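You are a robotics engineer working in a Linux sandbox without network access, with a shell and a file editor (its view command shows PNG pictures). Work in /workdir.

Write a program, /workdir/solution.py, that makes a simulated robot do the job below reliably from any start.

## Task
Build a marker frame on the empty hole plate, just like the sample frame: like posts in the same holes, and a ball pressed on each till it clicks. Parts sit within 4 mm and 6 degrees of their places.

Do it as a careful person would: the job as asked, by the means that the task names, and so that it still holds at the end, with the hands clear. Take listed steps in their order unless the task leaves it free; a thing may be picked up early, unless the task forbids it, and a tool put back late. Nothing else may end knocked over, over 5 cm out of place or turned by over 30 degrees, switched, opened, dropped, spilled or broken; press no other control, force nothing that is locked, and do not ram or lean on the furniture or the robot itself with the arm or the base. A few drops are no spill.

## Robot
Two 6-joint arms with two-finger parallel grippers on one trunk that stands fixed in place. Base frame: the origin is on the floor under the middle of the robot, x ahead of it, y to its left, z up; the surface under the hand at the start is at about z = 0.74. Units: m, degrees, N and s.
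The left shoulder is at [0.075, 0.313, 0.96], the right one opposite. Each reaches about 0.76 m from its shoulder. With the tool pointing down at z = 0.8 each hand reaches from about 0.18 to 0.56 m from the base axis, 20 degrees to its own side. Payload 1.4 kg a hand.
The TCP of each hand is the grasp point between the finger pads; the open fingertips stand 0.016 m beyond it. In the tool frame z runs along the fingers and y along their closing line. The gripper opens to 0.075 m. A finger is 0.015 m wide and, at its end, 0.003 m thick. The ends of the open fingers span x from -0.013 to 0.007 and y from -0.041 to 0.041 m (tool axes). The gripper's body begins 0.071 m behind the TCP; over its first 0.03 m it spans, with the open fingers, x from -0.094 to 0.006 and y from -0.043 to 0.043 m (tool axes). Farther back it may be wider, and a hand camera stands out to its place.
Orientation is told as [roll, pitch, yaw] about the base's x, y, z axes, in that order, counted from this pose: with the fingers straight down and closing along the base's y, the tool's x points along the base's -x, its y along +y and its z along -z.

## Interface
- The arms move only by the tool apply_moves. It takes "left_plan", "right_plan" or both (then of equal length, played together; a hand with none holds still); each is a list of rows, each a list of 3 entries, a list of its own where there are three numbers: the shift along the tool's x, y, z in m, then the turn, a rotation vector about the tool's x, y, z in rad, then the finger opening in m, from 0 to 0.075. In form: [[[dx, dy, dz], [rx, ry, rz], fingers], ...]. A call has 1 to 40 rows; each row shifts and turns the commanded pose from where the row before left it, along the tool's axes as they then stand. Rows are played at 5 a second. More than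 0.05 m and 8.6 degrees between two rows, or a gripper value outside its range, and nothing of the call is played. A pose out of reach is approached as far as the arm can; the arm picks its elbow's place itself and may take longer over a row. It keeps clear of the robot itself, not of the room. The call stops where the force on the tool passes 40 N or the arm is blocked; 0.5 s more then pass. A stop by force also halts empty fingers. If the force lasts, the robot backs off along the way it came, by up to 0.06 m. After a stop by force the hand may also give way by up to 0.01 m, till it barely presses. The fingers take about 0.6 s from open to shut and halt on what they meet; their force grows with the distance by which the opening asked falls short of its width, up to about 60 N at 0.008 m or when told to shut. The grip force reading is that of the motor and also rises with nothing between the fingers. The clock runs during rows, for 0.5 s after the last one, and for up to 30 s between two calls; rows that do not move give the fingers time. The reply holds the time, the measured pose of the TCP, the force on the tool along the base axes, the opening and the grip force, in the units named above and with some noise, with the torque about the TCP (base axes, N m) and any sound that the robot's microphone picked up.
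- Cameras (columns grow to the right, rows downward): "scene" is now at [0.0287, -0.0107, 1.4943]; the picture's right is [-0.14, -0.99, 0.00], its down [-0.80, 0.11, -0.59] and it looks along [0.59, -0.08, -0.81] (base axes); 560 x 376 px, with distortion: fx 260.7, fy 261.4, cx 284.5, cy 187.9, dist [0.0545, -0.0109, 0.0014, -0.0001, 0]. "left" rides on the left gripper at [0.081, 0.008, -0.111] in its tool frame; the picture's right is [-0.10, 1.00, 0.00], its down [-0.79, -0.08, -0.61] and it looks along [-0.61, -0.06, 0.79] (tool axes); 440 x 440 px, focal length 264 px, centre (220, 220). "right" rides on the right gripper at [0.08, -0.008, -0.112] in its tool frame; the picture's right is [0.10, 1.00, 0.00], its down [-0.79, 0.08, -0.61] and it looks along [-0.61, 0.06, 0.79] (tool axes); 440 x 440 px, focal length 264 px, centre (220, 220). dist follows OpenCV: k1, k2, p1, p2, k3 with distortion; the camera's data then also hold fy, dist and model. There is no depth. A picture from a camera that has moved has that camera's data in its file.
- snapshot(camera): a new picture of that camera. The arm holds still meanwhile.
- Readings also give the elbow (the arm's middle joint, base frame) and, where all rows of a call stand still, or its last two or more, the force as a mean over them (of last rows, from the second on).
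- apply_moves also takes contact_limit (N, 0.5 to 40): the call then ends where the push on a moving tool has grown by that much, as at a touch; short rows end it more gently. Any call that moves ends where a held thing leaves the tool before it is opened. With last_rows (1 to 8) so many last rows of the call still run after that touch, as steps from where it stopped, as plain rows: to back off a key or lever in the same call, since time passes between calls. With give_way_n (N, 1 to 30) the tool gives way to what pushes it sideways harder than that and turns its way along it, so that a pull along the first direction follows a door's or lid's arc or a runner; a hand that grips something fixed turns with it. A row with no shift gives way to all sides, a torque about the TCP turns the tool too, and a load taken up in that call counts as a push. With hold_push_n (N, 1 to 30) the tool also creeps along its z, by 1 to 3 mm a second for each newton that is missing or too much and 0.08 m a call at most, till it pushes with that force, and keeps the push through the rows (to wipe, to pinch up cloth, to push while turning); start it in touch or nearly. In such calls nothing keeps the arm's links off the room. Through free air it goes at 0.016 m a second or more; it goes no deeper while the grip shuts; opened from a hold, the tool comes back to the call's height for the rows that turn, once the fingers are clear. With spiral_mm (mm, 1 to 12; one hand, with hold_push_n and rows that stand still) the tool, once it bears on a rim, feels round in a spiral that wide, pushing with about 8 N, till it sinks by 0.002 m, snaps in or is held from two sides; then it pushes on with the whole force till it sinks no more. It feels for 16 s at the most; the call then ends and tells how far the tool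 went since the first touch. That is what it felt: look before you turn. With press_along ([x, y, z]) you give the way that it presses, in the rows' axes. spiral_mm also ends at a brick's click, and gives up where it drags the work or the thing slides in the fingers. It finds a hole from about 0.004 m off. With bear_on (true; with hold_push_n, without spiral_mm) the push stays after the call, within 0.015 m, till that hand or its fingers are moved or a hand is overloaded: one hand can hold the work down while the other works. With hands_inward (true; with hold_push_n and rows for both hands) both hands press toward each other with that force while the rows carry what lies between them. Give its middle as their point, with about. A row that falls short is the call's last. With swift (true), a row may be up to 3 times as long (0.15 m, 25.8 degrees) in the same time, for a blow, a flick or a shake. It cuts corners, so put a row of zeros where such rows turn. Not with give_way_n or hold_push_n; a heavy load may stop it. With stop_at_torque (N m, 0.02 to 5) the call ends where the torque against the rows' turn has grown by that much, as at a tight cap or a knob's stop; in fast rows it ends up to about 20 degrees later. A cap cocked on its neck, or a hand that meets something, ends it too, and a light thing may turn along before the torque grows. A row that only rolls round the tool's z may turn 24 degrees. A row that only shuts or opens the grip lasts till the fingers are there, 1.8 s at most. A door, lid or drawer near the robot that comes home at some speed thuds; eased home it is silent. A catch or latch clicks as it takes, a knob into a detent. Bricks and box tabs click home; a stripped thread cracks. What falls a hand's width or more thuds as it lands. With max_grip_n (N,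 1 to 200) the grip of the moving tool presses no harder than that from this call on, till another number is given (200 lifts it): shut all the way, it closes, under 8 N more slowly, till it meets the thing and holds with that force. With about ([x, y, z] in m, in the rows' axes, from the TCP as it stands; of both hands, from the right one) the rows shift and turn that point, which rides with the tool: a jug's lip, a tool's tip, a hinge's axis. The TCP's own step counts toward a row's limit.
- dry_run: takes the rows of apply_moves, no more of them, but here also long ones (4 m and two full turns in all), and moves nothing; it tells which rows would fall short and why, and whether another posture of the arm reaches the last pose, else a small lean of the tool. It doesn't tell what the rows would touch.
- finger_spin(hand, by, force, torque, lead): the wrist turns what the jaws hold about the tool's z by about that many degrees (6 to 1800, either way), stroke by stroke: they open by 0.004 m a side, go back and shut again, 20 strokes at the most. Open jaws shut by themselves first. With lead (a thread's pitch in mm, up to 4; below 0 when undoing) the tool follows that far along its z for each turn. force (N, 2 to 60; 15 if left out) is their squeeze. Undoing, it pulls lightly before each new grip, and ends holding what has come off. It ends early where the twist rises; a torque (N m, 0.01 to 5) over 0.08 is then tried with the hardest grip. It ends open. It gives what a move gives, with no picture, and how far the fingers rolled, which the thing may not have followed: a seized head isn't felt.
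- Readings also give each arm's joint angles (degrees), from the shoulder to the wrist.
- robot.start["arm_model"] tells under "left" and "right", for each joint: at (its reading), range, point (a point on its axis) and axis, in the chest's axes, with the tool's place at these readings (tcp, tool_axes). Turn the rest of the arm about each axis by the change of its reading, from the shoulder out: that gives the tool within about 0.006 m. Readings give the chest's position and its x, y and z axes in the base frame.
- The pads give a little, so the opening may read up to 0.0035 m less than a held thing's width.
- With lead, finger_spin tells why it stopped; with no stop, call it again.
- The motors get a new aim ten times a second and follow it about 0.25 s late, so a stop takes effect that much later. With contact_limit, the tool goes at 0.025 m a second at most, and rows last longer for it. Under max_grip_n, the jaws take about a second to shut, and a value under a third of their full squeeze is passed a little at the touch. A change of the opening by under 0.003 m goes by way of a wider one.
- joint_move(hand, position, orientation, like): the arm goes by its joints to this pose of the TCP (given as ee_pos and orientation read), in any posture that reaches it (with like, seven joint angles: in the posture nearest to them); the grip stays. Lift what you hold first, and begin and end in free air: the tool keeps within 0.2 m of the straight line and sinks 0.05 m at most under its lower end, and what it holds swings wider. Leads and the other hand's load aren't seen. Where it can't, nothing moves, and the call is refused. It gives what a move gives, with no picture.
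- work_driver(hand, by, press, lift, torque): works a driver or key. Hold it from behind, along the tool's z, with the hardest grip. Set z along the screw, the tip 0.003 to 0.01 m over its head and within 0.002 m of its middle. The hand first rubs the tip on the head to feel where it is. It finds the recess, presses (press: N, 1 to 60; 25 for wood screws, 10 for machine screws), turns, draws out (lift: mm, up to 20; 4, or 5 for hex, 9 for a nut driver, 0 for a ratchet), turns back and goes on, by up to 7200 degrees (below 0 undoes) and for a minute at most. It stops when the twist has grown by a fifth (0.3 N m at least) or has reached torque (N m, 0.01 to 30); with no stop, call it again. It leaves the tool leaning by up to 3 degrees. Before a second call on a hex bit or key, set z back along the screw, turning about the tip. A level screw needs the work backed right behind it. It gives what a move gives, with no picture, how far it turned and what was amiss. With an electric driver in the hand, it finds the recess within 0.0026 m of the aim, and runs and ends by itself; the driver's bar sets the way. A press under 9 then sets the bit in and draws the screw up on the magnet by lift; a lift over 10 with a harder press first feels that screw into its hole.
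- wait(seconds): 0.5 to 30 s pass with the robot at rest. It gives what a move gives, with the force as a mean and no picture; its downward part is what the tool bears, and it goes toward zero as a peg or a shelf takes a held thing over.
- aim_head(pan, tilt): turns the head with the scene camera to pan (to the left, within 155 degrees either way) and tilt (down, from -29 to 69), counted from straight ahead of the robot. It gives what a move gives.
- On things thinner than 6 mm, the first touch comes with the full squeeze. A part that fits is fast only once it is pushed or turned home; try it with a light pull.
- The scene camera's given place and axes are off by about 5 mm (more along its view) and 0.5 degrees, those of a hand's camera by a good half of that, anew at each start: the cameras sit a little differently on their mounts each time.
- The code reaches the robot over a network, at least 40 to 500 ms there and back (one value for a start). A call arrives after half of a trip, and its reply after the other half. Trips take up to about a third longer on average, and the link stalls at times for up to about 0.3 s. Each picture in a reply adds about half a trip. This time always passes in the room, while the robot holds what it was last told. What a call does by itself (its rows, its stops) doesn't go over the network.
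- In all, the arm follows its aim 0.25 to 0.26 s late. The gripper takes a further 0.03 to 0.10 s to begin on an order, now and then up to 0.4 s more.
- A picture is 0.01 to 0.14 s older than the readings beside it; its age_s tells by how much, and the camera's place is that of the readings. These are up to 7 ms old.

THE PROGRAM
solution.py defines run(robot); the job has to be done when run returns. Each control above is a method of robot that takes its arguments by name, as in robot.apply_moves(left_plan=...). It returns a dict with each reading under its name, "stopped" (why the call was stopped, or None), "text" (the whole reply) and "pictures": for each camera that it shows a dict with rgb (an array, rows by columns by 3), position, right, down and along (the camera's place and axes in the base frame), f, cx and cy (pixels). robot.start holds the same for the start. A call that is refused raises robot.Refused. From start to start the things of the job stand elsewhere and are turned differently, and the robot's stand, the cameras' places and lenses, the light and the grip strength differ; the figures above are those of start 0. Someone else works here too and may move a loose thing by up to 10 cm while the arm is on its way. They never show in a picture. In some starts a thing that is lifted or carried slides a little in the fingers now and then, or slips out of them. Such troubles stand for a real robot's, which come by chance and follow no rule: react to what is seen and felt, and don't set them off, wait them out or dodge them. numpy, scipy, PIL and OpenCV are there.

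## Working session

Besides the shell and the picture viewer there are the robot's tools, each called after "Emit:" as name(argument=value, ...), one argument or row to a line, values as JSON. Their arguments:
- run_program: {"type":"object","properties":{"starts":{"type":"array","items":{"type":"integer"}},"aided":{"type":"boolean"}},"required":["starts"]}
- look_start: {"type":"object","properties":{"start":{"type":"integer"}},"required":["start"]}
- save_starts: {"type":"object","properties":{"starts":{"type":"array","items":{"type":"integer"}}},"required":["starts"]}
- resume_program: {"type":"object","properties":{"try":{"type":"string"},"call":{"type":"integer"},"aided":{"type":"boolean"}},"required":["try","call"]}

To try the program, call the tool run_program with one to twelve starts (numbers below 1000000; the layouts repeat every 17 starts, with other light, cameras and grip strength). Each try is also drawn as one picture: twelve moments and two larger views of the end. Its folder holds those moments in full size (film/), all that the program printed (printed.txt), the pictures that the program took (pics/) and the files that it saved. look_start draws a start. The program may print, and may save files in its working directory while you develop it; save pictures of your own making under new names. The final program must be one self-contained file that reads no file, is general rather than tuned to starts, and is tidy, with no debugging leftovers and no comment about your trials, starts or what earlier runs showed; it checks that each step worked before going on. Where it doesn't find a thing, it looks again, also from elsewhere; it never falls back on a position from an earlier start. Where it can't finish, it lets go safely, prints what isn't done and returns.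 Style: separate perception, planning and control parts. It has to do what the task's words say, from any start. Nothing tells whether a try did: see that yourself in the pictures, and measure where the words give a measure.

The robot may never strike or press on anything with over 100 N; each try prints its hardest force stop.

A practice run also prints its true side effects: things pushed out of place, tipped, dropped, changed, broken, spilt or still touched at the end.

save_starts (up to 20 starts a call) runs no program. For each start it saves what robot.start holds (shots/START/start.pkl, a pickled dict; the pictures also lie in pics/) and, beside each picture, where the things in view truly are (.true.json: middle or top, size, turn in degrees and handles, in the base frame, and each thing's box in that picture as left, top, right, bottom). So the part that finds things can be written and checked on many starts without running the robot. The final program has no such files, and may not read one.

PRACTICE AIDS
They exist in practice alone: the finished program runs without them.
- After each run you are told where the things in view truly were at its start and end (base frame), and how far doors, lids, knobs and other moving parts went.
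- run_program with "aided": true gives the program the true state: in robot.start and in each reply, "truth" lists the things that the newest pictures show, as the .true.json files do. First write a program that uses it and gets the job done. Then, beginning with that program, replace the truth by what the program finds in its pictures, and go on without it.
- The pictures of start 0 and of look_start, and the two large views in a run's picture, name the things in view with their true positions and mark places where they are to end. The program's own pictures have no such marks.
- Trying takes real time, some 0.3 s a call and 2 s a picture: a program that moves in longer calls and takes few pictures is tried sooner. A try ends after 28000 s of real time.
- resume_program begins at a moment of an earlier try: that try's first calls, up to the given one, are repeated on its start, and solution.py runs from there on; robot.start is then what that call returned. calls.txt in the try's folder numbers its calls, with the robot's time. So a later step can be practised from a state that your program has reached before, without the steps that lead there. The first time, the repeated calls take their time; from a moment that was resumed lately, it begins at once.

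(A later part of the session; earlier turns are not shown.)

View /workdir/runs/043_start1112/film.png

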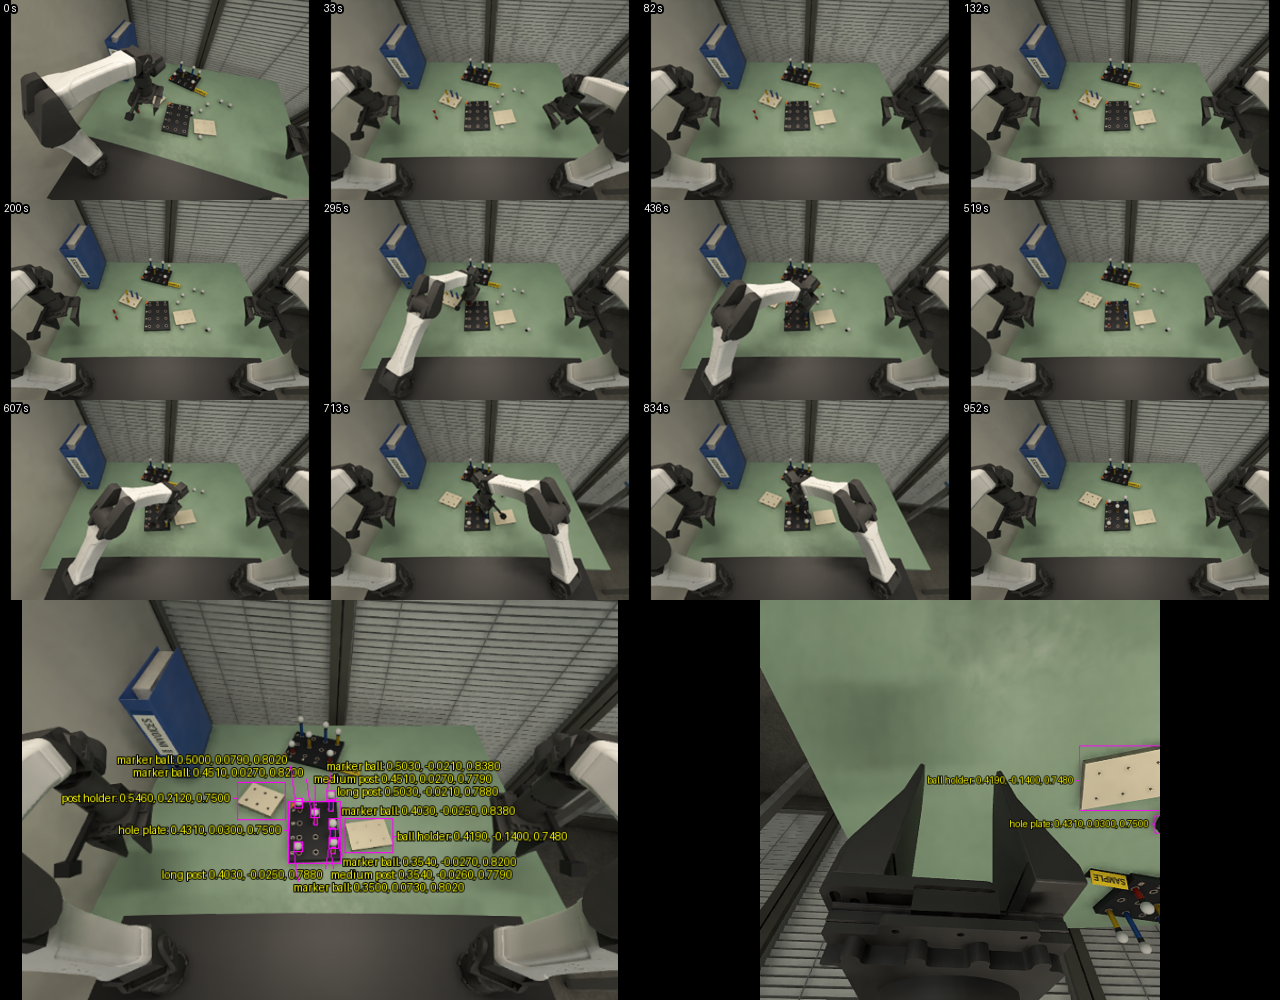

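```bash
cd /workdir && sed -n 1,520p solution.py
```

```text
"""Build a marker frame on the empty hole plate, like the sample frame.

The head camera tells roughly where things are.  The hand cameras measure them
exactly; the white rings of the plate also show how far each hand truly is
from where its motors say.  Every part is then picked, measured in the fingers,
lined up over its hole or stud and pressed home, and the result is looked at.

Sections: geometry, things, kinematics, perception, planning, control, the job.
Lengths are in metres and angles in radians.
"""
from dataclasses import dataclass, field, replace
from functools import cached_property, lru_cache, partial

import cv2
import numpy as np
from scipy.optimize import least_squares, linear_sum_assignment
from scipy.spatial.transform import Rotation

# =============================================================================
# Geometry
# =============================================================================

MM = 0.001
DEG = np.pi / 180
UP = np.array([0.0, 0.0, 1.0])
X, Y, Z = range(3)


def score_of(scored):
    return scored[0]


def norm(v):
    return np.linalg.norm(v, axis=-1)


def unit(v):
    return v / np.maximum(norm(v), 1e-12)[..., None]


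def dot(a, b):
    return np.sum(a * b, axis=-1)


def ramp(value, low, high):
    """0 at low, 1 at high, level beyond them."""
    return np.clip((value - low) / (high - low), 0, 1)


def angle_between(a, b):
    return np.arccos(np.clip(dot(unit(a), unit(b)), -1, 1))


def heading(angle):
    """Level unit vectors at these angles from the x axis."""
    angle = np.asarray(angle, float)
    return np.stack([np.cos(angle), np.sin(angle), np.zeros_like(angle)], -1)


def turn(vector):
    return Rotation.from_rotvec(vector).as_matrix()


def turn_vector(matrix):
    return Rotation.from_matrix(matrix).as_rotvec()


def turn_about(axis, angle):
    """Rotation matrices about one coordinate axis, for any array of angles."""
    angle = np.asarray(angle, float)
    j, k = (axis + 1) % 3, (axis + 2) % 3
    matrix = np.zeros(angle.shape + (3, 3))
    matrix[..., axis, axis] = 1
    matrix[..., j, j] = matrix[..., k, k] = np.cos(angle)
    matrix[..., k, j] = np.sin(angle)
    matrix[..., j, k] = -np.sin(angle)
    return matrix


def turn_between(a, b):
    """The smallest rotation that takes direction a to direction b."""
    return turn(unit(np.cross(a, b)) * angle_between(a, b))


def across(axis):
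    """Two unit vectors at right angles to the axis and to each other."""
    one = unit(np.cross([0.0, 1.0, 0.0] if abs(axis[Y]) < 0.9 else UP, axis))
    return one, np.cross(axis, one)


def grid_of(*ranges):
    """All combinations of the given values, one to a row."""
    return np.stack(np.meshgrid(*ranges, indexing="ij"), -1).reshape(-1, len(ranges))


def spread(reach, step):
    count = int(round(reach / step))
    return np.arange(-count, count + 1) * step


@dataclass(frozen=True)
class Pose:
    """A rigid placement, or an array of them."""
    rot: np.ndarray
    pos: np.ndarray

    def __matmul__(self, other):
        return Pose(self.rot @ other.rot, self.place(other.pos))

    def __getitem__(self, index):
        return Pose(self.rot[index], self.pos[index])

    def place(self, points):
        return self.pos + np.einsum("...ij,...j->...i", self.rot, points)

    def place_all(self, points):
        """Every point under every pose."""
        return self.pos[..., None, :] + points @ np.swapaxes(self.rot, -1, -2)

    def inverse(self):
        back = np.swapaxes(self.rot, -1, -2)
        return Pose(back, -np.einsum("...ij,...j->...i", back, self.pos))

    def shifted(self, shift):
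        pos = self.pos + shift
        return Pose(np.broadcast_to(self.rot, pos.shape + (3,)), pos)

    def turned(self, rot, about):
        return Pose(rot @ self.rot, about + rot @ (self.pos - about))

    @property
    def yaw(self):
        return np.arctan2(self.rot[..., Y, X], self.rot[..., X, X])


def level_pose(x, y, z, yaw):
    return Pose(turn_about(Z, yaw), np.stack(np.broadcast_arrays(x, y, z), -1).astype(float))


# =============================================================================
# Things
# =============================================================================

TABLE_Z = 0.74
PLATE_Z = TABLE_Z + 20 * MM
WORK_AREA = np.array([[0.21, -0.53], [0.93, 0.53]])

# The plate's frame lies on its top, amid the holes, x along the lettered side.
HOLE_PITCH = 50 * MM
HOLES = np.array([[i - 1.5, j - 1, 0] for j in range(3) for i in range(4)]) * HOLE_PITCH
HOLE_NAMES = [letter + digit for digit in "123" for letter in "ABCD"]
RING_RADIUS = 7.28 * MM
PLATE_MIDDLE = np.array([-5, -4, 0]) * MM
PLATE_HALF = np.array([101, 76]) * MM
CORNER_MARK = np.array([-96.5, -72, 0]) * MM
HOLDER_HALF = np.array([64, 47]) * MM
HOLDER_NESTS = grid_of([-42, 0, 42], [-25, 25], [0]) * MM
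PEG_HOLDER_Z, HOLE_HOLDER_Z = TABLE_Z + 12 * MM, TABLE_Z + 20 * MM

STUD_LENGTH, STUD_RADIUS = 9 * MM, 2.5 * MM
SOCKET_RADIUS = 7 * MM


@dataclass(frozen=True)
class Kind:
    """A sort of part.  Its origin is a post's shoulder or a ball's middle."""
    name: str
    colour: str
    radius: float
    body: float      # length of the coloured body above the origin
    below: float     # from the origin down to the foot's or socket's end
    stroke: float    # how far it travels from first entering to being home

    @property
    def above(self):
        return self.body + STUD_LENGTH if self.body else self.radius


BALL = Kind("ball", "pale", 12 * MM, 0.0, 20 * MM, STUD_LENGTH)
POSTS = tuple(Kind(name + " post", colour, 6.5 * MM, body * MM, 15 * MM, 15 * MM)
              for name, colour, body in
              (("short", "red", 26), ("medium", "yellow", 44), ("long", "blue", 62)))

# The ways in which a ball may rest: on its socket, on sphere and socket, or on the sphere alone.
LYING_BALL_TILT = 73 * DEG
BALL_TILTS = np.r_[0, np.repeat([LYING_BALL_TILT, *np.array([90, 105, 120, 135, 150, 170]) * DEG], 60)]
BALL_AXES = (heading(np.arange(len(BALL_TILTS)) * 6 * DEG) * np.sin(BALL_TILTS)[:, None]
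             + UP * np.cos(BALL_TILTS)[:, None])


@dataclass(frozen=True, eq=False)
class Part:
    kind: Kind
    origin: np.ndarray
    axis: np.ndarray = field(default_factory=UP.copy)
    votes: np.ndarray = 0.0    # of a ball: what the looks so far say for each of BALL_AXES

    def at(self, height):
        return self.origin + height * self.axis

    def moved(self, pose):
        return Part(self.kind, pose.place(self.origin), pose.rot @ self.axis)

    @property
    def middle(self):
        return self.at(self.kind.body / 2)

    @property
    def tip(self):
        """The end that goes first into the hole or onto the stud."""
        return self.at(-self.kind.below)

    @property
    def tilt(self):
        return angle_between(self.axis, UP)

    @property
    def upright(self):
        return self.tilt < 20 * DEG


def seated(kind, plate, hole, post_kind=None):
    """A part as it sits when home: a post in the hole, or a ball on that post."""
    height = post_kind.body + BALL.below if kind is BALL else 0.0
    return Part(kind, HOLES[hole] + height * UP).moved(plate)


def covers(pose, half, points, margin=0.0):
    """Whether points lie over the rectangle of this half size about the pose."""
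    local = pose.inverse().place(points)
    return np.all(np.abs(local[..., :2]) < half + margin, axis=-1)


def plate_middle(plate):
    return Pose(plate.rot, plate.place(PLATE_MIDDLE))


# The fingers in the tool frame: wedges with one edge along z.
FINGER_TIP = np.array([4.5, 1.5, 16.0]) * MM   # y counts from the inner face
FINGER_NEAR_X = 7 * MM
FINGER_Z = np.array([-70, -48, -6, 8, 16]) * MM
FINGER_FAR_X = np.array([-76, -54, -17, -7, 1]) * MM
FINGER_THICKNESS = np.array([24, 22.5, 6.5, 4, 3]) * MM
FULL_OPENING = 75 * MM


def inside_hand(points, opening, margin):
    """Whether points of the tool frame lie in the fingers or the gripper's body."""
    x, y, z = points[..., X], np.abs(points[..., Y]) - opening / 2, points[..., Z]
    finger = ((z < FINGER_Z[-1] + margin) & (y > -margin)
              & (y < np.interp(z, FINGER_Z, FINGER_THICKNESS) + margin)
              & (x > np.interp(z, FINGER_Z, FINGER_FAR_X) - margin))
    body = (z < -58 * MM) & (np.abs(points[..., Y]) < max(opening / 2 + 28 * MM, 48 * MM))
    return (finger | body) & (x < FINGER_NEAR_X + margin) & (x > -0.1)


# =============================================================================
# Kinematics
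# =============================================================================

SIDES = {"left": 1, "right": -1}
TOOL_DOWN = np.diag([-1.0, 1.0, -1.0])
SHOULDER = np.array([0.06, 0.3, 0.96])
SHOULDER_OFFSET, UPPER_ARM, WRIST = 0.02, 0.264, 0.0742
FOREARM, FOREARM_BEND = np.hypot(0.245, 0.06), np.arctan2(0.06, 0.245)
WRIST_TO_TCP = np.array([0.044, 0.0, 0.1661])
JOINTS = np.arange(6)
SHOULDER_JOINT, WRIST_PITCH, WRIST_YAW = 1, 3, 4
JOINT_RANGE = np.array([[-100, -15, 34, -80, 12, -110], [110, 100, 166, 82, 168, 110]]) * DEG


def tool_rotation(tilt, yaw):
    """Fingers closing level, leaning by tilt so that they point along yaw."""
    return turn_about(Z, yaw) @ turn_about(Y, -np.asarray(tilt)) @ TOOL_DOWN


def shoulder_of(side):
    return SHOULDER * [1, side, 1]


def bearing(side, point):
    """Direction of a point as seen from the shoulder."""
    offset = point - shoulder_of(side)
    return np.arctan2(offset[..., Y], offset[..., X])


def forward(q, side):
    """Tool pose for joint angles (the wrist's yaw reads 90 degrees when straight)."""
    upper = q[..., 1]
    fore = upper + q[..., 2] - FOREARM_BEND
    pitch = q[..., 1:4].sum(-1)
    out = (SHOULDER_OFFSET + UPPER_ARM * np.sin(upper) + FOREARM * np.sin(fore)
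           + WRIST * np.sin(pitch))
    high = UPPER_ARM * np.cos(upper) + FOREARM * np.cos(fore) + WRIST * np.cos(pitch)
    swing = -side * q[..., 0]
    rot = (turn_about(Z, swing) @ turn_about(Y, pitch)
           @ turn_about(X, -side * (q[..., 4] - np.pi / 2)) @ turn_about(Z, -side * q[..., 5]))
    wrist = shoulder_of(side) + heading(swing) * out[..., None] + UP * high[..., None]
    return Pose(rot, wrist + rot @ WRIST_TO_TCP)


def inverse(pose, side):
    """Joint angles for tool poses; NaN where the arm is too short."""
    wrist = pose.pos - pose.rot @ WRIST_TO_TCP - shoulder_of(side)
    swing = np.arctan2(wrist[..., Y], wrist[..., X])
    rot = turn_about(Z, -swing) @ pose.rot
    pitch = np.arctan2(rot[..., X, Z], rot[..., Z, Z]) % (2 * np.pi)
    yaw = np.arcsin(np.clip(-rot[..., Y, Z], -1, 1))
    roll = np.arctan2(rot[..., Y, X], rot[..., Y, Y])
    out = norm(wrist[..., :2]) - SHOULDER_OFFSET - WRIST * np.sin(pitch)
    high = wrist[..., Z] - WRIST * np.cos(pitch)
    cosine = (out ** 2 + high ** 2 - UPPER_ARM ** 2 - FOREARM ** 2) / (2 * UPPER_ARM * FOREARM)
    bend = np.arccos(np.where(np.abs(cosine) <= 1, cosine, np.nan))
    upper = np.arctan2(out, high) - np.arctan2(FOREARM * np.sin(bend),
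                                               UPPER_ARM + FOREARM * np.cos(bend))
    elbow = bend + FOREARM_BEND
    return np.stack([-side * swing, upper, elbow, pitch - upper - elbow,
                     np.pi / 2 - side * yaw, -side * roll], -1)


def range_left(q):
    """How near the joints come to an end of their range; below 0 beyond it."""
    return np.minimum(q - JOINT_RANGE[0], JOINT_RANGE[1] - q).min(-1)


def in_range(q, slack=0.0):
    return range_left(q) > -slack


def jacobian(q, side, point):
    """How a point of the tool frame moves, and the tool turns, with each joint."""
    step = 1e-5
    here, there = forward(q, side), forward(q + step * np.eye(6), side)
    return np.vstack([(there.place(point) - here.place(point)).T,
                      turn_vector(there.rot @ here.rot.T).T]) / step


def blend(q, joint_doubt, pose, turn_doubt, side):
    """The joint angles that agree best with rough ones and with a reading of the tool's pose."""
    here = forward(q, side)
    doubt = np.repeat([0.08 * MM, turn_doubt], 3)
    slopes = jacobian(q, side, np.zeros(3)) / doubt[:, None]
    miss = np.concatenate([pose.pos - here.pos, turn_vector(pose.rot @ here.rot.T)]) / doubt
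    return q + np.linalg.solve(slopes.T @ slopes + np.eye(6) / joint_doubt ** 2, slopes.T @ miss)


def weight_torques(q):
    """Rough torques (N m) of the arm's own weight on its six joints."""
    upper = np.sin(q[..., 1])
    fore = np.sin(q[..., 1] + q[..., 2] - FOREARM_BEND)
    pitch, yaw = q[..., 1:4].sum(-1), q[..., 4] - np.pi / 2
    wrist = np.sin(pitch) * (0.87 + 0.62 * np.cos(yaw))
    elbow = wrist + 4.9 * fore
    none = np.zeros_like(upper)
    return np.stack([none, elbow + 8.3 * upper, elbow, wrist,
                     0.62 * np.cos(pitch) * np.sin(yaw), none], -1)


def sliding_lag(q):
    """How far the aims lie ahead of joints that slide back, and of joints that slide forth."""
    load = np.abs(weight_torques(q)) * [0, 1, 0, 0, 0, 0]
    return (([0.6, 0.6, 1.4, 1.35, 1.1, 0.9] + 0.14 * load) * DEG,
            ([0.6, 0.5, 0.85, 1.45, 1.05, 0.85] + 0.11 * load) * DEG)


@dataclass(frozen=True)
class ArmModel:
    """How the true tool pose follows from what the motors read."""
    side: int
    values: np.ndarray

    # Joint zeros, sag per N m, the shoulder's shift and lean, the tool's shift and turn.
    SPREAD = np.concatenate([np.array([0.6, 0.6, 0.5, 2.2, 1.8, 2.0]) * DEG,
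                             np.array([0.04, 0.08, 0.25, 0.25]) * DEG,
                             np.array([7, 4, 2.5]) * MM, np.array([0.4, 0.4]) * DEG,
                             np.full(3, 1.0 * MM), np.full(3, 0.25 * DEG)])

    @classmethod
    def typical(cls, side):
        values = np.zeros(len(cls.SPREAD))
        values[6:10] = np.array([0.02, 0.07, 0.35, 0.3]) * DEG
        values[13:15] = np.array([0.4 * side, -0.7]) * DEG
        return cls(side, values)

    @cached_property
    def mount(self):
        rot, shoulder = turn([*self.values[13:15], 0]), shoulder_of(self.side)
        return Pose(rot, shoulder - rot @ shoulder + self.values[10:13])

    @cached_property
    def flange(self):
        return Pose(turn(self.values[18:21]), self.values[15:18])

    def joint_errors(self, q):
        return self.values[:6] + weight_torques(q) * np.r_[0, self.values[6:10], 0]

    def pose(self, q):
        return self.mount @ forward(q + self.joint_errors(q), self.side) @ self.flange

    def joints(self, pose):
        true = inverse(self.mount.inverse() @ pose @ self.flange.inverse(), self.side)
        return true - self.joint_errors(true - self.joint_errors(true))


# =============================================================================
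# Perception: pictures
# =============================================================================

TABLE_COLOUR = np.array([0.85, 1.0, 0.86])   # under white light, green set to 1


def table_colour(rgb):
    """The table's colour in a picture: that of its greenest large area."""
    smooth = cv2.blur(rgb.astype(np.float32), (5, 5))
    r, g, b = np.moveaxis(smooth, -1, 0)
    greenness = g / (r + b + 1) * (g > 60)
    return np.median(smooth[np.abs(greenness - np.percentile(greenness, 92)) < 0.015], axis=0)


def camera_pose(picture):
    axes = np.stack([picture["right"], picture["down"], picture["along"]], 1)
    return Pose(Rotation.from_matrix(axes).as_matrix(), np.array(picture["position"], float))


def sample(image, pixels, outside=0.0):
    """Interpolated values of an image at any array of (column, row) places."""
    flat = np.nan_to_num(pixels.reshape(-1, 2), nan=-9).astype(np.float32)
    width = 1024
    padded = np.zeros((-(-max(len(flat), 1) // width) * width, 2), np.float32)
    padded[:len(flat)] = flat
    values = cv2.remap(image, padded.reshape(-1, width, 2), None, cv2.INTER_LINEAR,
                       borderMode=cv2.BORDER_CONSTANT, borderValue=(outside,) * 3)
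    return values.reshape(len(padded), -1)[:len(flat)].reshape(pixels.shape[:-1] + image.shape[2:])


class View:
    """A white-balanced picture with its camera, and the hand if that is in it."""

    def __init__(self, picture, camera, table, tool=None, opening=None):
        self.camera, self.tool, self.opening = camera, tool, opening
        self.focal = np.array([picture["f"], picture.get("fy", picture["f"])])
        self.centre = np.array([picture["cx"], picture["cy"]]) - 0.5
        self.distortion = np.array(picture.get("dist", np.zeros(5)), float)
        self.rgb = (picture["rgb"] * (TABLE_COLOUR / table)).astype(np.float32)
        self.size = np.array(self.rgb.shape[1::-1])

    @property
    def eye(self):
        return self.camera.pos

    def project(self, points):
        local = (points - self.eye) @ self.camera.rot
        flat = local[..., :2] / np.maximum(local[..., 2:], 1e-3)
        if self.distortion.any():
            k1, k2, p1, p2, k3 = self.distortion
            x, y = flat[..., 0], flat[..., 1]
            r2 = np.minimum(x * x + y * y, 4.0)
            radial = 1 + r2 * (k1 + r2 * (k2 + r2 * k3))
            flat = np.stack([x * radial + 2 * p1 * x * y + p2 * (r2 + 2 * x * x),
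                             y * radial + 2 * p2 * x * y + p1 * (r2 + 2 * y * y)], -1)
        return flat * self.focal + self.centre

    def rays(self, pixels):
        flat = ((pixels - self.centre) / self.focal).reshape(-1, 1, 2)
        flat = cv2.undistortPoints(flat, np.eye(3), self.distortion).reshape(pixels.shape)
        return unit(np.concatenate([flat, np.ones_like(flat[..., :1])], -1)) @ self.camera.rot.T

    def at_height(self, points, z):
        """Where the lines of sight through these points come to height z."""
        rays = points - self.eye
        return self.eye + rays * ((z - self.eye[Z]) / np.minimum(rays[..., Z], -1e-4))[..., None]

    def toward_height(self, point, z, flat=0.06):
        """The same for one point; but a line of sight that falls by only about flat tells less, and moves it less."""
        ray = unit(point - self.eye)
        return point + ray * (z - point[Z]) * ray[Z] / (ray[Z] ** 2 + flat ** 2)

    def shows(self, points, margin=1.5 * MM):
        """Whether points are in the picture and not behind the hand."""
        pixels = self.project(points)
        shown = np.all((pixels > 3) & (pixels < self.size - 4), axis=-1)
        if self.tool is not None:
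            to_tool = self.tool.inverse()
            eye = to_tool.place(self.eye)
            rays = to_tool.place(points) - eye
            depths = np.minimum(np.arange(0.06, 0.175, 0.0025), norm(rays)[..., None])
            along = eye + unit(rays)[..., None, :] * depths[..., None]
            shown &= ~inside_hand(along, self.opening, margin).any(-1)
        return shown

    @cached_property
    def likeness(self):
        """For each colour that matters, how much every pixel looks like it (0 to 1)."""
        r, g, b = np.moveaxis(self.rgb, -1, 0)
        light = (r + g + b) / 3
        hue = (g - b) / np.maximum(r - b, 0.05)
        scale = np.maximum(light, 0.3)
        warmth, greenness = (r - b) / scale, (g - (r + b) / 2) / scale
        maps = {
            "red": ramp((r - g) / scale, 0.05, 0.4) * ramp(hue, 0.55, 0.35) * ramp(r, 1.15, 0.95),
            "orange": ramp(r - b, 0.4, 0.8) * ramp(hue, 0.2, 0.3) * ramp(hue, 0.65, 0.55),
            "yellow": ramp(warmth, 0.35, 0.65) * ramp(hue, 0.48, 0.6) * ramp(light, 0.12, 0.25),
            "blue": ramp(-warmth, 0.12, 0.5),
            "beige": ramp(warmth, 0.07, 0.13) * ramp(greenness, 0.1, 0.06) * ramp(light, 0.7, 0.95),
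            "pale": ramp(greenness, 0.125, 0.06) * ramp(np.abs(warmth), 0.15, 0.08)
            * ramp(light, 0.45, 0.65),
            "green": ramp(greenness, 0.07, 0.12) * ramp(np.abs(warmth), 0.3, 0.15)
            * ramp(light, 0.3, 0.45),
            "dark": ramp(self.rgb.max(-1), 0.6, 0.35),
        }
        glossy = ramp(greenness, 0.08, 0.03) * ramp(np.abs(warmth), 0.25, 0.15) * ramp(light, 0.9, 0.7)
        maps["plate"] = np.maximum(maps["dark"], glossy)
        return {name: image.astype(np.float32) for name, image in maps.items()}

    @cached_property
    def contrast(self):
        """Linear colour mixes, in which an edge of that colour keeps its exact place."""
        r, g, b = np.moveaxis(self.rgb, -1, 0)
        light = (r + g + b) / 3
        return {"red": r - g, "yellow": (r + g) / 2 - b, "blue": b - r, "dark": -light,
```

```bash
cd /workdir && sed -n 520,1050p solution.py
```

```text
        return {"red": r - g, "yellow": (r + g) / 2 - b, "blue": b - r, "dark": -light,
                "white": self.rgb.min(-1),
                "any": np.stack([light, r + b - 2 * g, 1.2 * (r - b)], -1)}


class Chart:
    """A picture redrawn on a level plane, as if seen from straight above."""

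    def __init__(self, view, low, high, cell, z):
        self.low, self.cell = np.array(low[:2]), cell
        xs, ys = np.meshgrid(np.arange(low[X], high[X], cell), np.arange(low[Y], high[Y], cell))
        self.points = np.stack([xs, ys, np.full_like(xs, z)], -1)
        self.pixels = view.project(self.points)
        step = 1 if view.tool is None else 4
        shown = view.shows(self.points[::step, ::step], 3 * MM).astype(np.float32)
        self.shown = cv2.resize(shown, xs.shape[::-1], interpolation=cv2.INTER_LINEAR)

    def draw(self, image):
        return sample(image, self.pixels)

    def read(self, drawing, points):
        return sample(drawing, (points[..., :2] - self.low) / self.cell)

    def offsets(self, reach):
        """The (x, y) places of the cells of a square filter."""
        steps = spread(reach, self.cell)
        return np.stack(np.meshgrid(steps, steps), -1)


def contrast_filter(inside, outside):
    return (inside / inside.sum() - outside / outside.sum()).astype(np.float32)


# =============================================================================
# Perception: plates, holders and clutter
# =============================================================================

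def find_rectangles(chart, drawing, half, count, least):
    """Level poses (yaw up to a half turn) of the best matching rectangles."""
    offsets = chart.offsets(norm(half) + 12 * MM)
    yaws = np.arange(0, 180, 3) * DEG
    scores = []
    for yaw in yaws:
        beyond = np.max(np.abs(offsets @ turn_about(Z, yaw)[:2, :2]) - half, axis=-1)
        kernel = contrast_filter((beyond < 0) & (beyond > -20 * MM), (beyond > 0) & (beyond < 10 * MM))
        scores.append(cv2.filter2D(drawing, -1, kernel))
    best, yaw_index = np.max(scores, axis=0), np.argmax(scores, axis=0)
    found = []
    while len(found) < count and best.max() > least:
        cell = np.unravel_index(best.argmax(), best.shape)
        found.append(level_pose(*chart.points[cell], yaws[yaw_index[cell]]))
        best[norm(chart.points - chart.points[cell]) < 1.8 * half.min()] = 0
    return found


def ring_response(view, chart):
    distance = norm(chart.offsets(13 * MM))
    kernel = contrast_filter(np.abs(distance - RING_RADIUS) < 1.3 * MM,
                             (distance < 4 * MM) | (np.abs(distance - 11.5 * MM) < 1.3 * MM))
    return cv2.filter2D(chart.draw(view.contrast["white"]), -1, kernel) * chart.shown


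def search_plate(view, guess, reach, swing):
    """The level pose near the guess that best explains rings, outline and corner mark.

    Returns it with its score and, for each hole, the nearest ring and its strength.
    """
    span = reach + 0.15
    chart = Chart(view, guess.pos - span, guess.pos + span, 1.5 * MM, PLATE_Z)
    rings = ring_response(view, chart)
    rings = np.clip(rings / max(np.percentile(rings, 99.95), 0.05), 0, 1).astype(np.float32)
    soft_rings = cv2.GaussianBlur(cv2.dilate(rings, np.ones((5, 5))), (0, 0), 1.5)
    mark = cv2.GaussianBlur(chart.draw(view.likeness["orange"]), (0, 0), 3)
    mark /= max(mark.max(), 0.2)
    top = (chart.draw(view.likeness["plate"]) - 0.5) * chart.shown

    steps = grid_of(spread(reach, 3 * MM), spread(reach, 3 * MM), spread(swing, 1.5 * DEG))
    poses = level_pose(guess.pos[X] + steps[:, 0], guess.pos[Y] + steps[:, 1], PLATE_Z,
                       guess.yaw + steps[:, 2])
    border = np.array([[x, y, 0] for x in (-1, -0.5, 0, 0.5, 1) for y in (-1, -0.33, 0.33, 1)
                       if 1 in (abs(x), abs(y))])
    inner = PLATE_MIDDLE + border * [*(PLATE_HALF - 6 * MM), 0]
    scores = (chart.read(soft_rings, poses.place_all(HOLES)).sum(-1)
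              + 4 * chart.read(mark, poses.place(CORNER_MARK))
              + 8 * chart.read(top, poses.place_all(inner)).mean(-1))
    pose = poses[scores.argmax()]

    around = np.pad(grid_of(*[spread(7 * MM, 0.5 * MM)] * 2), ((0, 0), (0, 1)))
    places = pose.place(HOLES)[:, None] + around
    strength = chart.read(rings, places)
    return pose, scores.max(), places[np.arange(len(HOLES)), strength.argmax(1)], strength.max(1)


def nudged(pose, change):
    return Pose(turn(change[3:]) @ pose.rot, pose.pos + change[:3])


@dataclass(frozen=True)
class PlateSight:
    """A plate as one picture shows it, with the covariance of (shift, turn)."""
    pose: Pose
    covariance: np.ndarray
    rings: int


def table_share(view, plate):
    """How much of a plate's top shows the table instead, as it does if the plate is a hole off."""
    points = plate_middle(plate).place(grid_of(*np.linspace(7 * MM - PLATE_HALF, PLATE_HALF - 7 * MM, 15).T, [0]))
    return np.mean(sample(view.likeness["green"], view.project(points)) * view.shows(points))


def track_plate(view, guess, least_rings):
    """Fit the plate's full pose to its white rings, from a guess a few mm off."""
    doubt = np.repeat([6 * MM, 1 * DEG], 3)
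    spokes = np.tile(heading(np.arange(20) * 18 * DEG), (len(HOLES), 1))
    hole_of = np.repeat(np.arange(len(HOLES)), 20)
    on_ring = HOLES[hole_of] + spokes * RING_RADIUS
    shown = view.shows(guess.place(on_ring), 2.5 * MM)
    change = np.zeros(6)
    for reach in (4.5 * MM, 3.2 * MM, 2.6 * MM):
        pose = nudged(guess, change * doubt)
        steps = np.linspace(-reach, reach, 25)
        profile = sample(view.contrast["white"], view.project(
            pose.place(on_ring[:, None] + spokes[:, None] * steps[:, None])))
        floor = np.maximum(profile[:, :3].min(1), profile[:, -3:].min(1))
        height = profile.max(1) - floor
        good = shown & (floor < 0.65) & (height > 0.2)
        if good.sum() < 20:
            return None
        weight = np.clip(profile - (floor + 0.4 * height)[:, None], 0, None)[good]
        ridge = on_ring[good] + spokes[good] * (weight @ steps / weight.sum(1))[:, None]
        seen = view.project(pose.place(ridge))
        tangent = view.project(pose.place(ridge + np.cross(UP, spokes[good]) * 1e-4)) - seen
        normal = unit(tangent[:, ::-1] * [1, -1])

        def misfit(values):
            pixels = view.project(nudged(guess, values * doubt).place(on_ring[good]))
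            return np.concatenate([dot(pixels - seen, normal) / 0.25, values])

        fit = least_squares(misfit, change, loss="soft_l1")
        change = fit.x
    agreeing = np.bincount(hole_of[good][np.abs(fit.fun[:-6]) < 2], minlength=len(HOLES))
    rings = int(np.sum(agreeing >= 8))
    pose = nudged(guess, change * doubt)
    if rings < least_rings or agreeing.sum() < 0.7 * good.sum() or table_share(view, pose) > 0.04:
        return None
    return PlateSight(pose, np.linalg.inv(fit.jac.T @ fit.jac) * np.outer(doubt, doubt), rings)


def locate_plate(view, guess, least_rings, reach):
    """The plate's pose in a hand camera's picture, when the guess may be off by reach."""
    pose, score, rings, strength = search_plate(view, guess, reach, 9 * DEG)
    clear = strength > 0.35
    if clear.sum() < 4 or score < 5:
        return None
    doubt = np.repeat([15 * MM, 4 * DEG], 3)
    seen = view.project(rings[clear])

    def misfit(values):
        pixels = view.project(nudged(pose, values * doubt).place(HOLES[clear]))
        return np.concatenate([(pixels - seen).ravel() / 0.7, values])

    change = least_squares(misfit, np.zeros(6), loss="soft_l1").x
    first = track_plate(view, nudged(pose, change * doubt), 4)
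    if first is None:
        return None
    best = track_plate(view, first.pose, least_rings)
    for a_hole_off in first.pose.place(heading(np.arange(4) * 90 * DEG) * HOLE_PITCH):
        to_beat = max(least_rings, (best or first).rings + 2)
        best = track_plate(view, Pose(first.pose.rot, a_hole_off), to_beat) or best
    return best


def find_plates(view):
    """Rough poses of the hole plates in the head camera's picture, the clearest first."""
    chart = Chart(view, *WORK_AREA, 4 * MM, (TABLE_Z + PLATE_Z) / 2)
    found = []
    for middle in find_rectangles(chart, chart.draw(view.likeness["plate"]), PLATE_HALF, 4, 0.35):
        tries = []
        for yaw in (middle.yaw, middle.yaw + np.pi):
            pos = middle.pos - turn_about(Z, yaw) @ PLATE_MIDDLE
            tries.append(search_plate(view, level_pose(*pos, yaw), 21 * MM, 6 * DEG)[:2])
        found.append(max(tries, key=lambda result: result[1]))
    found.sort(key=lambda result: -result[1])
    return [pose for pose, score in found if score > 7 and table_share(view, pose) < 0.1][:2]


def find_table(view):
    """The middle and half size of the table's top."""
    chart = Chart(view, WORK_AREA[0] - 0.15, WORK_AREA[1] + 0.15, 4 * MM, TABLE_Z)
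    green = (chart.draw(view.likeness["green"]) > 0.5).astype(np.uint8)
    labels = cv2.connectedComponents(cv2.morphologyEx(green, cv2.MORPH_OPEN, np.ones((5, 5))))[1]
    areas = np.bincount(labels.ravel(), minlength=2)
    top = chart.points[(labels > 0) & (areas[labels] > areas[1:].max() / 20)]
    low, high = np.percentile(top, [0.1, 99.9], axis=0)
    return level_pose(*(low + high) / 2, 0), (high - low)[:2] / 2


def find_holders(view):
    """The poses of the holders' tops.  The one with dark holes is the thicker."""
    chart = Chart(view, *WORK_AREA, 3 * MM, PEG_HOLDER_Z)
    poses = find_rectangles(chart, chart.draw(view.likeness["beige"]), HOLDER_HALF, 2, 0.45)
    nests = HOLDER_NESTS[:, None] + grid_of(*[spread(8 * MM, 2 * MM)] * 2, [0])
    lights = [sample(view.contrast["white"], view.project(pose.place(nests))) for pose in poses]
    shades = [np.median(light.min(1)) / np.median(light) for light in lights]
    limit = np.mean(shades) if len(shades) == 2 else 0.62
    return [Pose(pose.rot, view.at_height(pose.pos, HOLE_HOLDER_Z if shade < limit else PEG_HOLDER_Z))
            for pose, shade in zip(poses, shades)]


def find_bulky_things(view):
    """Large coloured patches, as (pose of the highest that their top may be, half size)."""
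    chart = Chart(view, WORK_AREA[0], WORK_AREA[1] + [0.3, 0.4], 3 * MM, TABLE_Z)
    found = []
    for colour in ("red", "yellow", "blue"):
        mask = (chart.draw(view.likeness[colour]) > 0.2).astype(np.uint8)
        mask = cv2.morphologyEx(mask, cv2.MORPH_CLOSE, np.ones((5, 5)))
        mask = cv2.morphologyEx(mask, cv2.MORPH_OPEN, np.ones((9, 9)))
        for contour in cv2.findContours(mask, cv2.RETR_EXTERNAL, cv2.CHAIN_APPROX_SIMPLE)[0]:
            middle, size, angle = cv2.minAreaRect(contour)
            half = np.array(size) * chart.cell / 2
            if half.prod() > (20 * MM) ** 2:
                height = np.clip(3 * half.min() - 70 * MM, 5 * MM, 0.4)
                place = chart.low + np.array(middle) * chart.cell
                found.append((level_pose(*place, TABLE_Z + height, angle * DEG), half))
    return found


# =============================================================================
# Perception: posts, balls and fingertips
# =============================================================================

BEVEL = 0.4 * MM        # how much its rounded rims shorten a post's outline
COLOUR_FRINGE = 0.7     # pixels by which colour fades out inside an outline
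GLOW = 0.1              # pixels by which a pale ball looks larger than it is


def silhouette_scores(view, kind, middles, axes, likeness):
    """For many placements of a part: its colour within the outline, less that round it."""
    rays = unit(middles - view.eye)
    slant = dot(axes, rays)[:, None]
    lengthwise = unit(axes - rays * slant + 1e-6)
    crosswise = np.cross(rays, lengthwise) * kind.radius
    if kind is BALL:
        half_length = kind.radius
        circle = heading(np.arange(10) * 36 * DEG)[:, :2]
        inside, outside = np.vstack([0.3 * circle[::2], 0.75 * circle]), 1.35 * circle
    else:
        half_length = kind.body / 2 * np.sqrt(1 - slant ** 2) + kind.radius * np.abs(slant)
        inside = grid_of(np.linspace(-0.8, 0.8, 6), [-0.55, 0, 0.55])
        outside = np.vstack([grid_of([-0.5, 0, 0.5], [-1.6, 1.6]), grid_of([-1.25, 1.25], [-0.4, 0.4])])

    def mean_at(pattern):
        points = (middles[:, None] + (lengthwise * half_length)[:, None] * pattern[:, :1]
                  + crosswise[:, None] * pattern[:, 1:])
        return sample(likeness, view.project(points)).mean(1)

    return mean_at(inside) - 0.6 * mean_at(outside)


def spot_part(view, kind, seed, reach, step, support, likeness):
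    """How a part best stands, and a post best lies, near the line of sight through seed.

    Returns (score, part) for each, the better first.
    """
    floor = support(view.at_height(seed, PLATE_Z + kind.body / 2))
    shifts = np.pad(grid_of(*[spread(reach, step)] * 2), ((0, 0), (0, 1)))

    def best(axis, z, bonus=0.0):
        middles = view.at_height(seed, z) + shifts
        scores = silhouette_scores(view, kind, middles, np.broadcast_to(axis, middles.shape), likeness)
        return scores.max() + bonus, Part(kind, middles[scores.argmax()] - axis * kind.body / 2, axis)

    if kind is BALL:
        return [best(UP, floor + BALL.below)]
    standing = best(UP, max(floor, TABLE_Z + kind.below) + kind.body / 2, 0.1)
    lying = max((best(axis, floor + kind.radius) for axis in heading(np.arange(0, 180, 12) * DEG)), key=score_of)
    return sorted([standing, lying], key=score_of, reverse=True)


def paint_out(view, likeness, part, grow):
    """Remove a part's outline from a colour map, so that it is not found again."""
    ends = view.project(np.array([part.origin, part.at(part.kind.body)]))
    depth = dot(part.middle - view.eye, view.camera.rot[:, Z])
    width = 2 * part.kind.radius * view.focal[0] / max(depth, 0.05) + 2 * grow
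    start, end = (tuple(int(v) for v in np.clip(np.round(16 * p), -1e5, 1e5)) for p in ends)
    cv2.line(likeness, start, end, 0.0, int(np.ceil(width)), cv2.LINE_8, 4)


def likeness_without(view, kind, known):
    likeness = view.likeness[kind.colour].copy()
    for part in known:
        if part.kind is kind:
            paint_out(view, likeness, part, 1.5)
    return likeness


def spot_parts(view, kind, support, known):
    """All that looks like a part of this kind, with scores, other than those known."""
    likeness = likeness_without(view, kind, known)
    chart = Chart(view, *WORK_AREA, 2 * MM, PLATE_Z + kind.body / 2)
    blur = 0.6 * kind.radius / chart.cell
    untried = chart.shown.copy()
    found = []
    for _ in range(40):
        drawing = chart.draw(likeness)
        blobs = (cv2.GaussianBlur(drawing, (0, 0), blur)
                 - cv2.GaussianBlur(drawing, (0, 0), 3 * blur)) * untried
        if blobs.max() < 0.17:
            break
        seed = chart.points[np.unravel_index(blobs.argmax(), blobs.shape)]
        score, part = spot_part(view, kind, seed, 8 * MM + kind.body / 2, 1.5 * MM, support, likeness)[0]
        untried[norm(chart.points - seed) < 2 * kind.radius] = 0
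        if score > 0.45:
            found.append((score, part))
            paint_out(view, likeness, part, 1.5)
    return found


def arc(centre, radius, toward, sideways, angles):
    """Points and tangents of a circle, the angles counted from the direction toward."""
    cos, sin = np.cos(angles)[:, None], np.sin(angles)[:, None]
    return centre + radius * (cos * toward + sin * sideways), cos * sideways - sin * toward


def cylinder_outline(eye, part, low, high, radius):
    """The two sides of a cylinder on the part's axis, and a maker of arcs round it."""
    offset = eye - part.origin
    level = offset - dot(offset, part.axis) * part.axis
    toward = unit(level + 1e-9)
    sideways = np.cross(part.axis, toward)
    edge = np.arccos(min(radius / norm(level), 0.9))
    heights = np.linspace(low + 2 * MM, high - 2 * MM, 4 + int((high - low) / (8 * MM)))
    feet = arc(part.origin, radius, toward, sideways, np.array([-edge, edge]))[0]
    points = (feet[:, None] + heights[:, None] * part.axis).reshape(-1, 3)

    def rim(height, far, angles, rim_radius=radius):
        return arc(part.at(height), rim_radius, -toward if far else toward, sideways,
                   np.array(angles) * DEG)

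    return (points, np.broadcast_to(part.axis, points.shape)), rim


def outline(eye, part, viewpoint):
    """The edges of a part as (contrast, points, tangents, a point on their bright side).

    Which edges there are follows from viewpoint, the eye's height along the part's axis.
    """
    kind = part.kind
    whole, flanks = np.linspace(-65, 65, 11), [-70, -56, -42, 42, 56, 70]
    if kind is BALL:
        ray = part.origin - eye
        shrink = kind.radius / norm(ray)
        limb = arc(part.origin - unit(ray) * kind.radius * shrink,
                   kind.radius * np.sqrt(1 - shrink ** 2), *across(unit(ray)),
                   np.arange(40) * 9 * DEG)
        neck = -np.sqrt(kind.radius ** 2 - SOCKET_RADIUS ** 2)
        sides, rim = cylinder_outline(eye, part, -kind.below, neck, SOCKET_RADIUS)
        inner = part.at((neck - kind.below) / 2)
        return [("any", *limb, part.origin), ("dark", *sides, inner),
                ("dark", *rim(-kind.below, viewpoint < -kind.below, whole), inner),
                ("dark", *rim(neck, False, whole[2:-2]), part.at(-2 * kind.below))]
    sides, rim = cylinder_outline(eye, part, 0, kind.body, kind.radius)
    over, under = viewpoint > kind.body, viewpoint < 0
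    pieces = [(*sides, part.middle),
              (*rim(BEVEL, under, flanks if under else whole), part.middle),
              (*rim(kind.body - BEVEL, over, flanks if over else whole), part.middle)]
    return [(kind.colour, *piece) for piece in pieces]


def clear_of_itself(eye, part, contrast, points):
    """Whether points of a ball's outline are not hidden by its own sphere or socket."""
    if part.kind is not BALL:
        return np.ones(len(points), bool)
    offsets = points - part.origin
    if contrast == "any":
        return angle_between(offsets, -part.axis) > 44 * DEG
    rays = unit(points - eye)
    behind = dot(offsets, rays)
    return (behind < -1 * MM) | (norm(offsets - rays * behind[:, None]) > BALL.radius + 1.2 * MM)


def find_edges(view, contrast, pixels, normals, reach):
    """Along each normal: how far off the strongest fitting edge lies, and if there is one."""
    steps = spread(reach + 1.5, 0.25)
    profile = sample(view.contrast[contrast], pixels[:, None] + normals[:, None] * steps[:, None])
    fall = profile[:, :-4] - profile[:, 4:]
    energy = norm(fall) if contrast == "any" else np.maximum(fall, 0)
    steps = steps[2:-2]
    peak = np.argmax(energy * np.exp(-0.5 * (steps / (reach + 0.5)) ** 2) * (np.abs(steps) <= reach), 1)
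    strength = energy[np.arange(len(peak)), peak]
    weight = (np.clip(energy - 0.5 * strength[:, None], 0, None) + 1e-9) \
        * (np.abs(steps - steps[peak][:, None]) <= 1.5)
    found = strength > (0.07 if contrast == "dark" else 0.035)
    if contrast == "dark":
        within = pixels + normals * (steps[peak][:, None] - 2)
        found &= sample(view.likeness["dark"], within) > 0.6
    return weight @ steps / weight.sum(1), found


@dataclass(frozen=True)
class Doubt:
    """How far a guess may be off: across, sideways and along its axis, and in two leans."""
    shift: tuple
    lean: tuple


def fit_part(view, guess, doubt, sideways=None, start=None, reaches=(4, 2.5, 1.5)):
    """Fit a part's outline to the picture.  Returns it and the share of edges that agree."""
    sideways = across(guess.axis)[0] if sideways is None else sideways
    forth = unit(np.cross(sideways, guess.axis))
    frame = np.array([forth, np.cross(guess.axis, forth), guess.axis])
    shift, lean = np.array(doubt.shift), np.array(doubt.lean)
    viewpoint = dot(view.eye - guess.origin, guess.axis)

    def placed(values):
        return Part(guess.kind, guess.origin + (values[:3] * shift) @ frame,
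                    unit(guess.axis + (values[3:5] * lean) @ frame[:2]))

    values = np.zeros(6)
    if start is not None:
        values[:3] = frame @ (start.origin - guess.origin) / shift
        values[3:5] = frame[:2] @ start.axis / max(dot(start.axis, guess.axis), 0.3) / lean
    for reach in reaches:
        part = placed(values)
        seen, normals, usable, found = [], [], [], []
        for contrast, points, tangents, inner in outline(view.eye, part, viewpoint):
            pixels = view.project(points)
            normal = unit((view.project(points + 1e-4 * tangents) - pixels)[:, ::-1] * [1, -1])
            normal *= np.sign(dot(normal, pixels - view.project(inner)))[:, None]
            offset, there = find_edges(view, contrast, pixels, normal, reach)
            seen.append(pixels + normal * offset[:, None])
            normals.append(normal)
            found.append(there)
            shown = view.shows(points, 1.2 * MM) & clear_of_itself(view.eye, part, contrast, points)
            usable.append(shown & (there | (contrast != "dark")))
        seen, normals, usable, found = map(np.concatenate, (seen, normals, usable, found))
        good = usable & found
        if good.sum() < 6:
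            return guess, 0.0

        def gaps(trial):
            points = np.vstack([piece[1] for piece in outline(view.eye, placed(trial), viewpoint)])
            fringe = 0.15 * trial[5] - GLOW if guess.kind is BALL else COLOUR_FRINGE + 0.3 * trial[5]
            return dot(view.project(points[good]) - seen[good], normals[good]) - fringe

        def misfit(trial):
            gap = gaps(trial)
            softened = gap / (1 + (gap / (0.35 * reach)) ** 2) ** 0.4
            return np.concatenate([softened / (0.2 * np.sqrt(good.sum() / 8)), trial])

        values = least_squares(misfit, values, diff_step=None, method="lm").x
    return placed(values), np.sum(np.abs(gaps(values)) < 0.7) / usable.sum()


def measure_resting(view, part):
    """Refine a part that stands or lies at a known height; also tells how well it fits."""
    if part.upright:
        fitted, agreement = fit_part(view, part, Doubt((4 * MM, 4 * MM, 3 * MM), (0.1 * DEG, 0.1 * DEG)))
    else:
        fitted, agreement = fit_part(view, part, Doubt((3 * MM, 4 * MM, 4 * MM), (0.1 * DEG, 8 * DEG)),
                                     unit(np.cross(UP, part.axis)))
    return replace(part, origin=view.toward_height(fitted.origin, part.origin[Z]), axis=fitted.axis), agreement


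def pinpoint(far_eye, far_point, near_eye, near_point):
    """The point on the near line of sight that best suits the far one and the far point's height."""
    far_ray, near_ray = unit(far_point - far_eye), unit(near_point - near_eye)
    slopes = np.r_[np.cross(far_ray, near_ray) / (0.7 * MM), near_ray[Z] / (0.9 * MM)]
    misses = np.r_[np.cross(far_ray, far_point - near_point) / (0.7 * MM), (far_point - near_point)[Z] / (0.9 * MM)]
    return near_point + near_ray * (slopes @ misses) / (slopes @ slopes)


def socket_votes(view, middle, plates):
    """For each of BALL_AXES, how well the black round a ball suits a socket that points so."""
    ray = unit(middle - view.eye)
    plane = np.array(across(ray))
    offsets = grid_of(*[spread(23 * MM, 1 * MM)] * 2)
    points = middle + offsets @ plane
    known = view.shows(points)
    on_ball = norm(offsets) < BALL.radius
    for plate in plates:
        for z in (TABLE_Z, PLATE_Z):
            known &= on_ball | ~covers(plate_middle(plate), PLATE_HALF, view.at_height(points, z), 3 * MM)
    r, g, b = sample(view.rgb, view.project(points)).T
    light = (r + g + b) / 3
    black = (ramp(light / max(np.percentile(light[on_ball], 80), 0.05), 0.47, 0.18)
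             * ramp((g - (r + b) / 2) / np.maximum(light, 0.25), 0.21, 0.1))

    pointing = -BALL_AXES @ plane.T
    sine, cosine = norm(pointing)[:, None], (BALL_AXES @ ray)[:, None]
    along = unit(pointing) @ offsets.T
    aside = (unit(pointing)[:, ::-1] * [1, -1]) @ offsets.T
    bulge = np.abs(cosine) * np.sqrt(np.maximum(SOCKET_RADIUS ** 2 - aside ** 2, 0))
    socket = ((np.abs(aside) < SOCKET_RADIUS) & (along > 10 * MM * sine - bulge)
              & (along < BALL.below * sine + bulge) & (~on_ball | (cosine > 0)))
    return socket @ ((black - 0.33) * known) + 9 * (BALL_TILTS <= LYING_BALL_TILT)


def stud_end_first(view, post):
    """Turn a lying post's axis so that it runs from the broad foot to the thin stud."""
    def stub_width(end, outward):
        sideways = unit(np.cross(outward, end - view.eye))
        along, aside = np.meshgrid(np.linspace(7, 14, 8) * MM, spread(9 * MM, 0.5 * MM))
        points = end + along[..., None] * outward + aside[..., None] * sideways
        colours = sample(view.contrast["any"], view.project(points))
        ground = np.linspace(colours[:3].mean(0), colours[-3:].mean(0), len(colours))
        return np.mean(np.minimum(norm(colours - ground), 0.15) * (np.abs(aside) < 4.5 * MM))

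    top = post.at(post.kind.body)
    if stub_width(post.origin, -post.axis) >= stub_width(top, post.axis):
        return post
    return Part(post.kind, top, -post.axis)


def settle_ball(view, ball, votes, support, plates):
    """Tell from a ball's size and socket, and from earlier votes, what it rests on and how."""
    middle = fit_part(view, ball, Doubt((15 * MM,) * 3, (0.1 * DEG,) * 2))[0].origin
    floors = np.array([support(point) for point in middle + 12 * MM * heading(np.arange(8) * 45 * DEG)])
    standing, lying = (min(floors + lift - middle[Z], key=abs) for lift in (BALL.below, BALL.radius))
    odds = min((lying / (3.5 * MM)) ** 2, 4) - min((standing / (3.5 * MM)) ** 2, 4)
    votes = votes + socket_votes(view, middle, plates) + 2.5 * odds * (BALL_TILTS == 0)
    miss = lying if votes.argmax() else standing
    height = middle[Z] + miss * (miss > -5 * MM)
    return Part(BALL, view.toward_height(middle, height), BALL_AXES[votes.argmax()], votes)


def perch(view, post, plates):
    """A post that stands on a plate, but not in a hole, has its foot on the plate's top."""
    for plate in plates:
        if (covers(plate_middle(plate), PLATE_HALF, post.origin)
```

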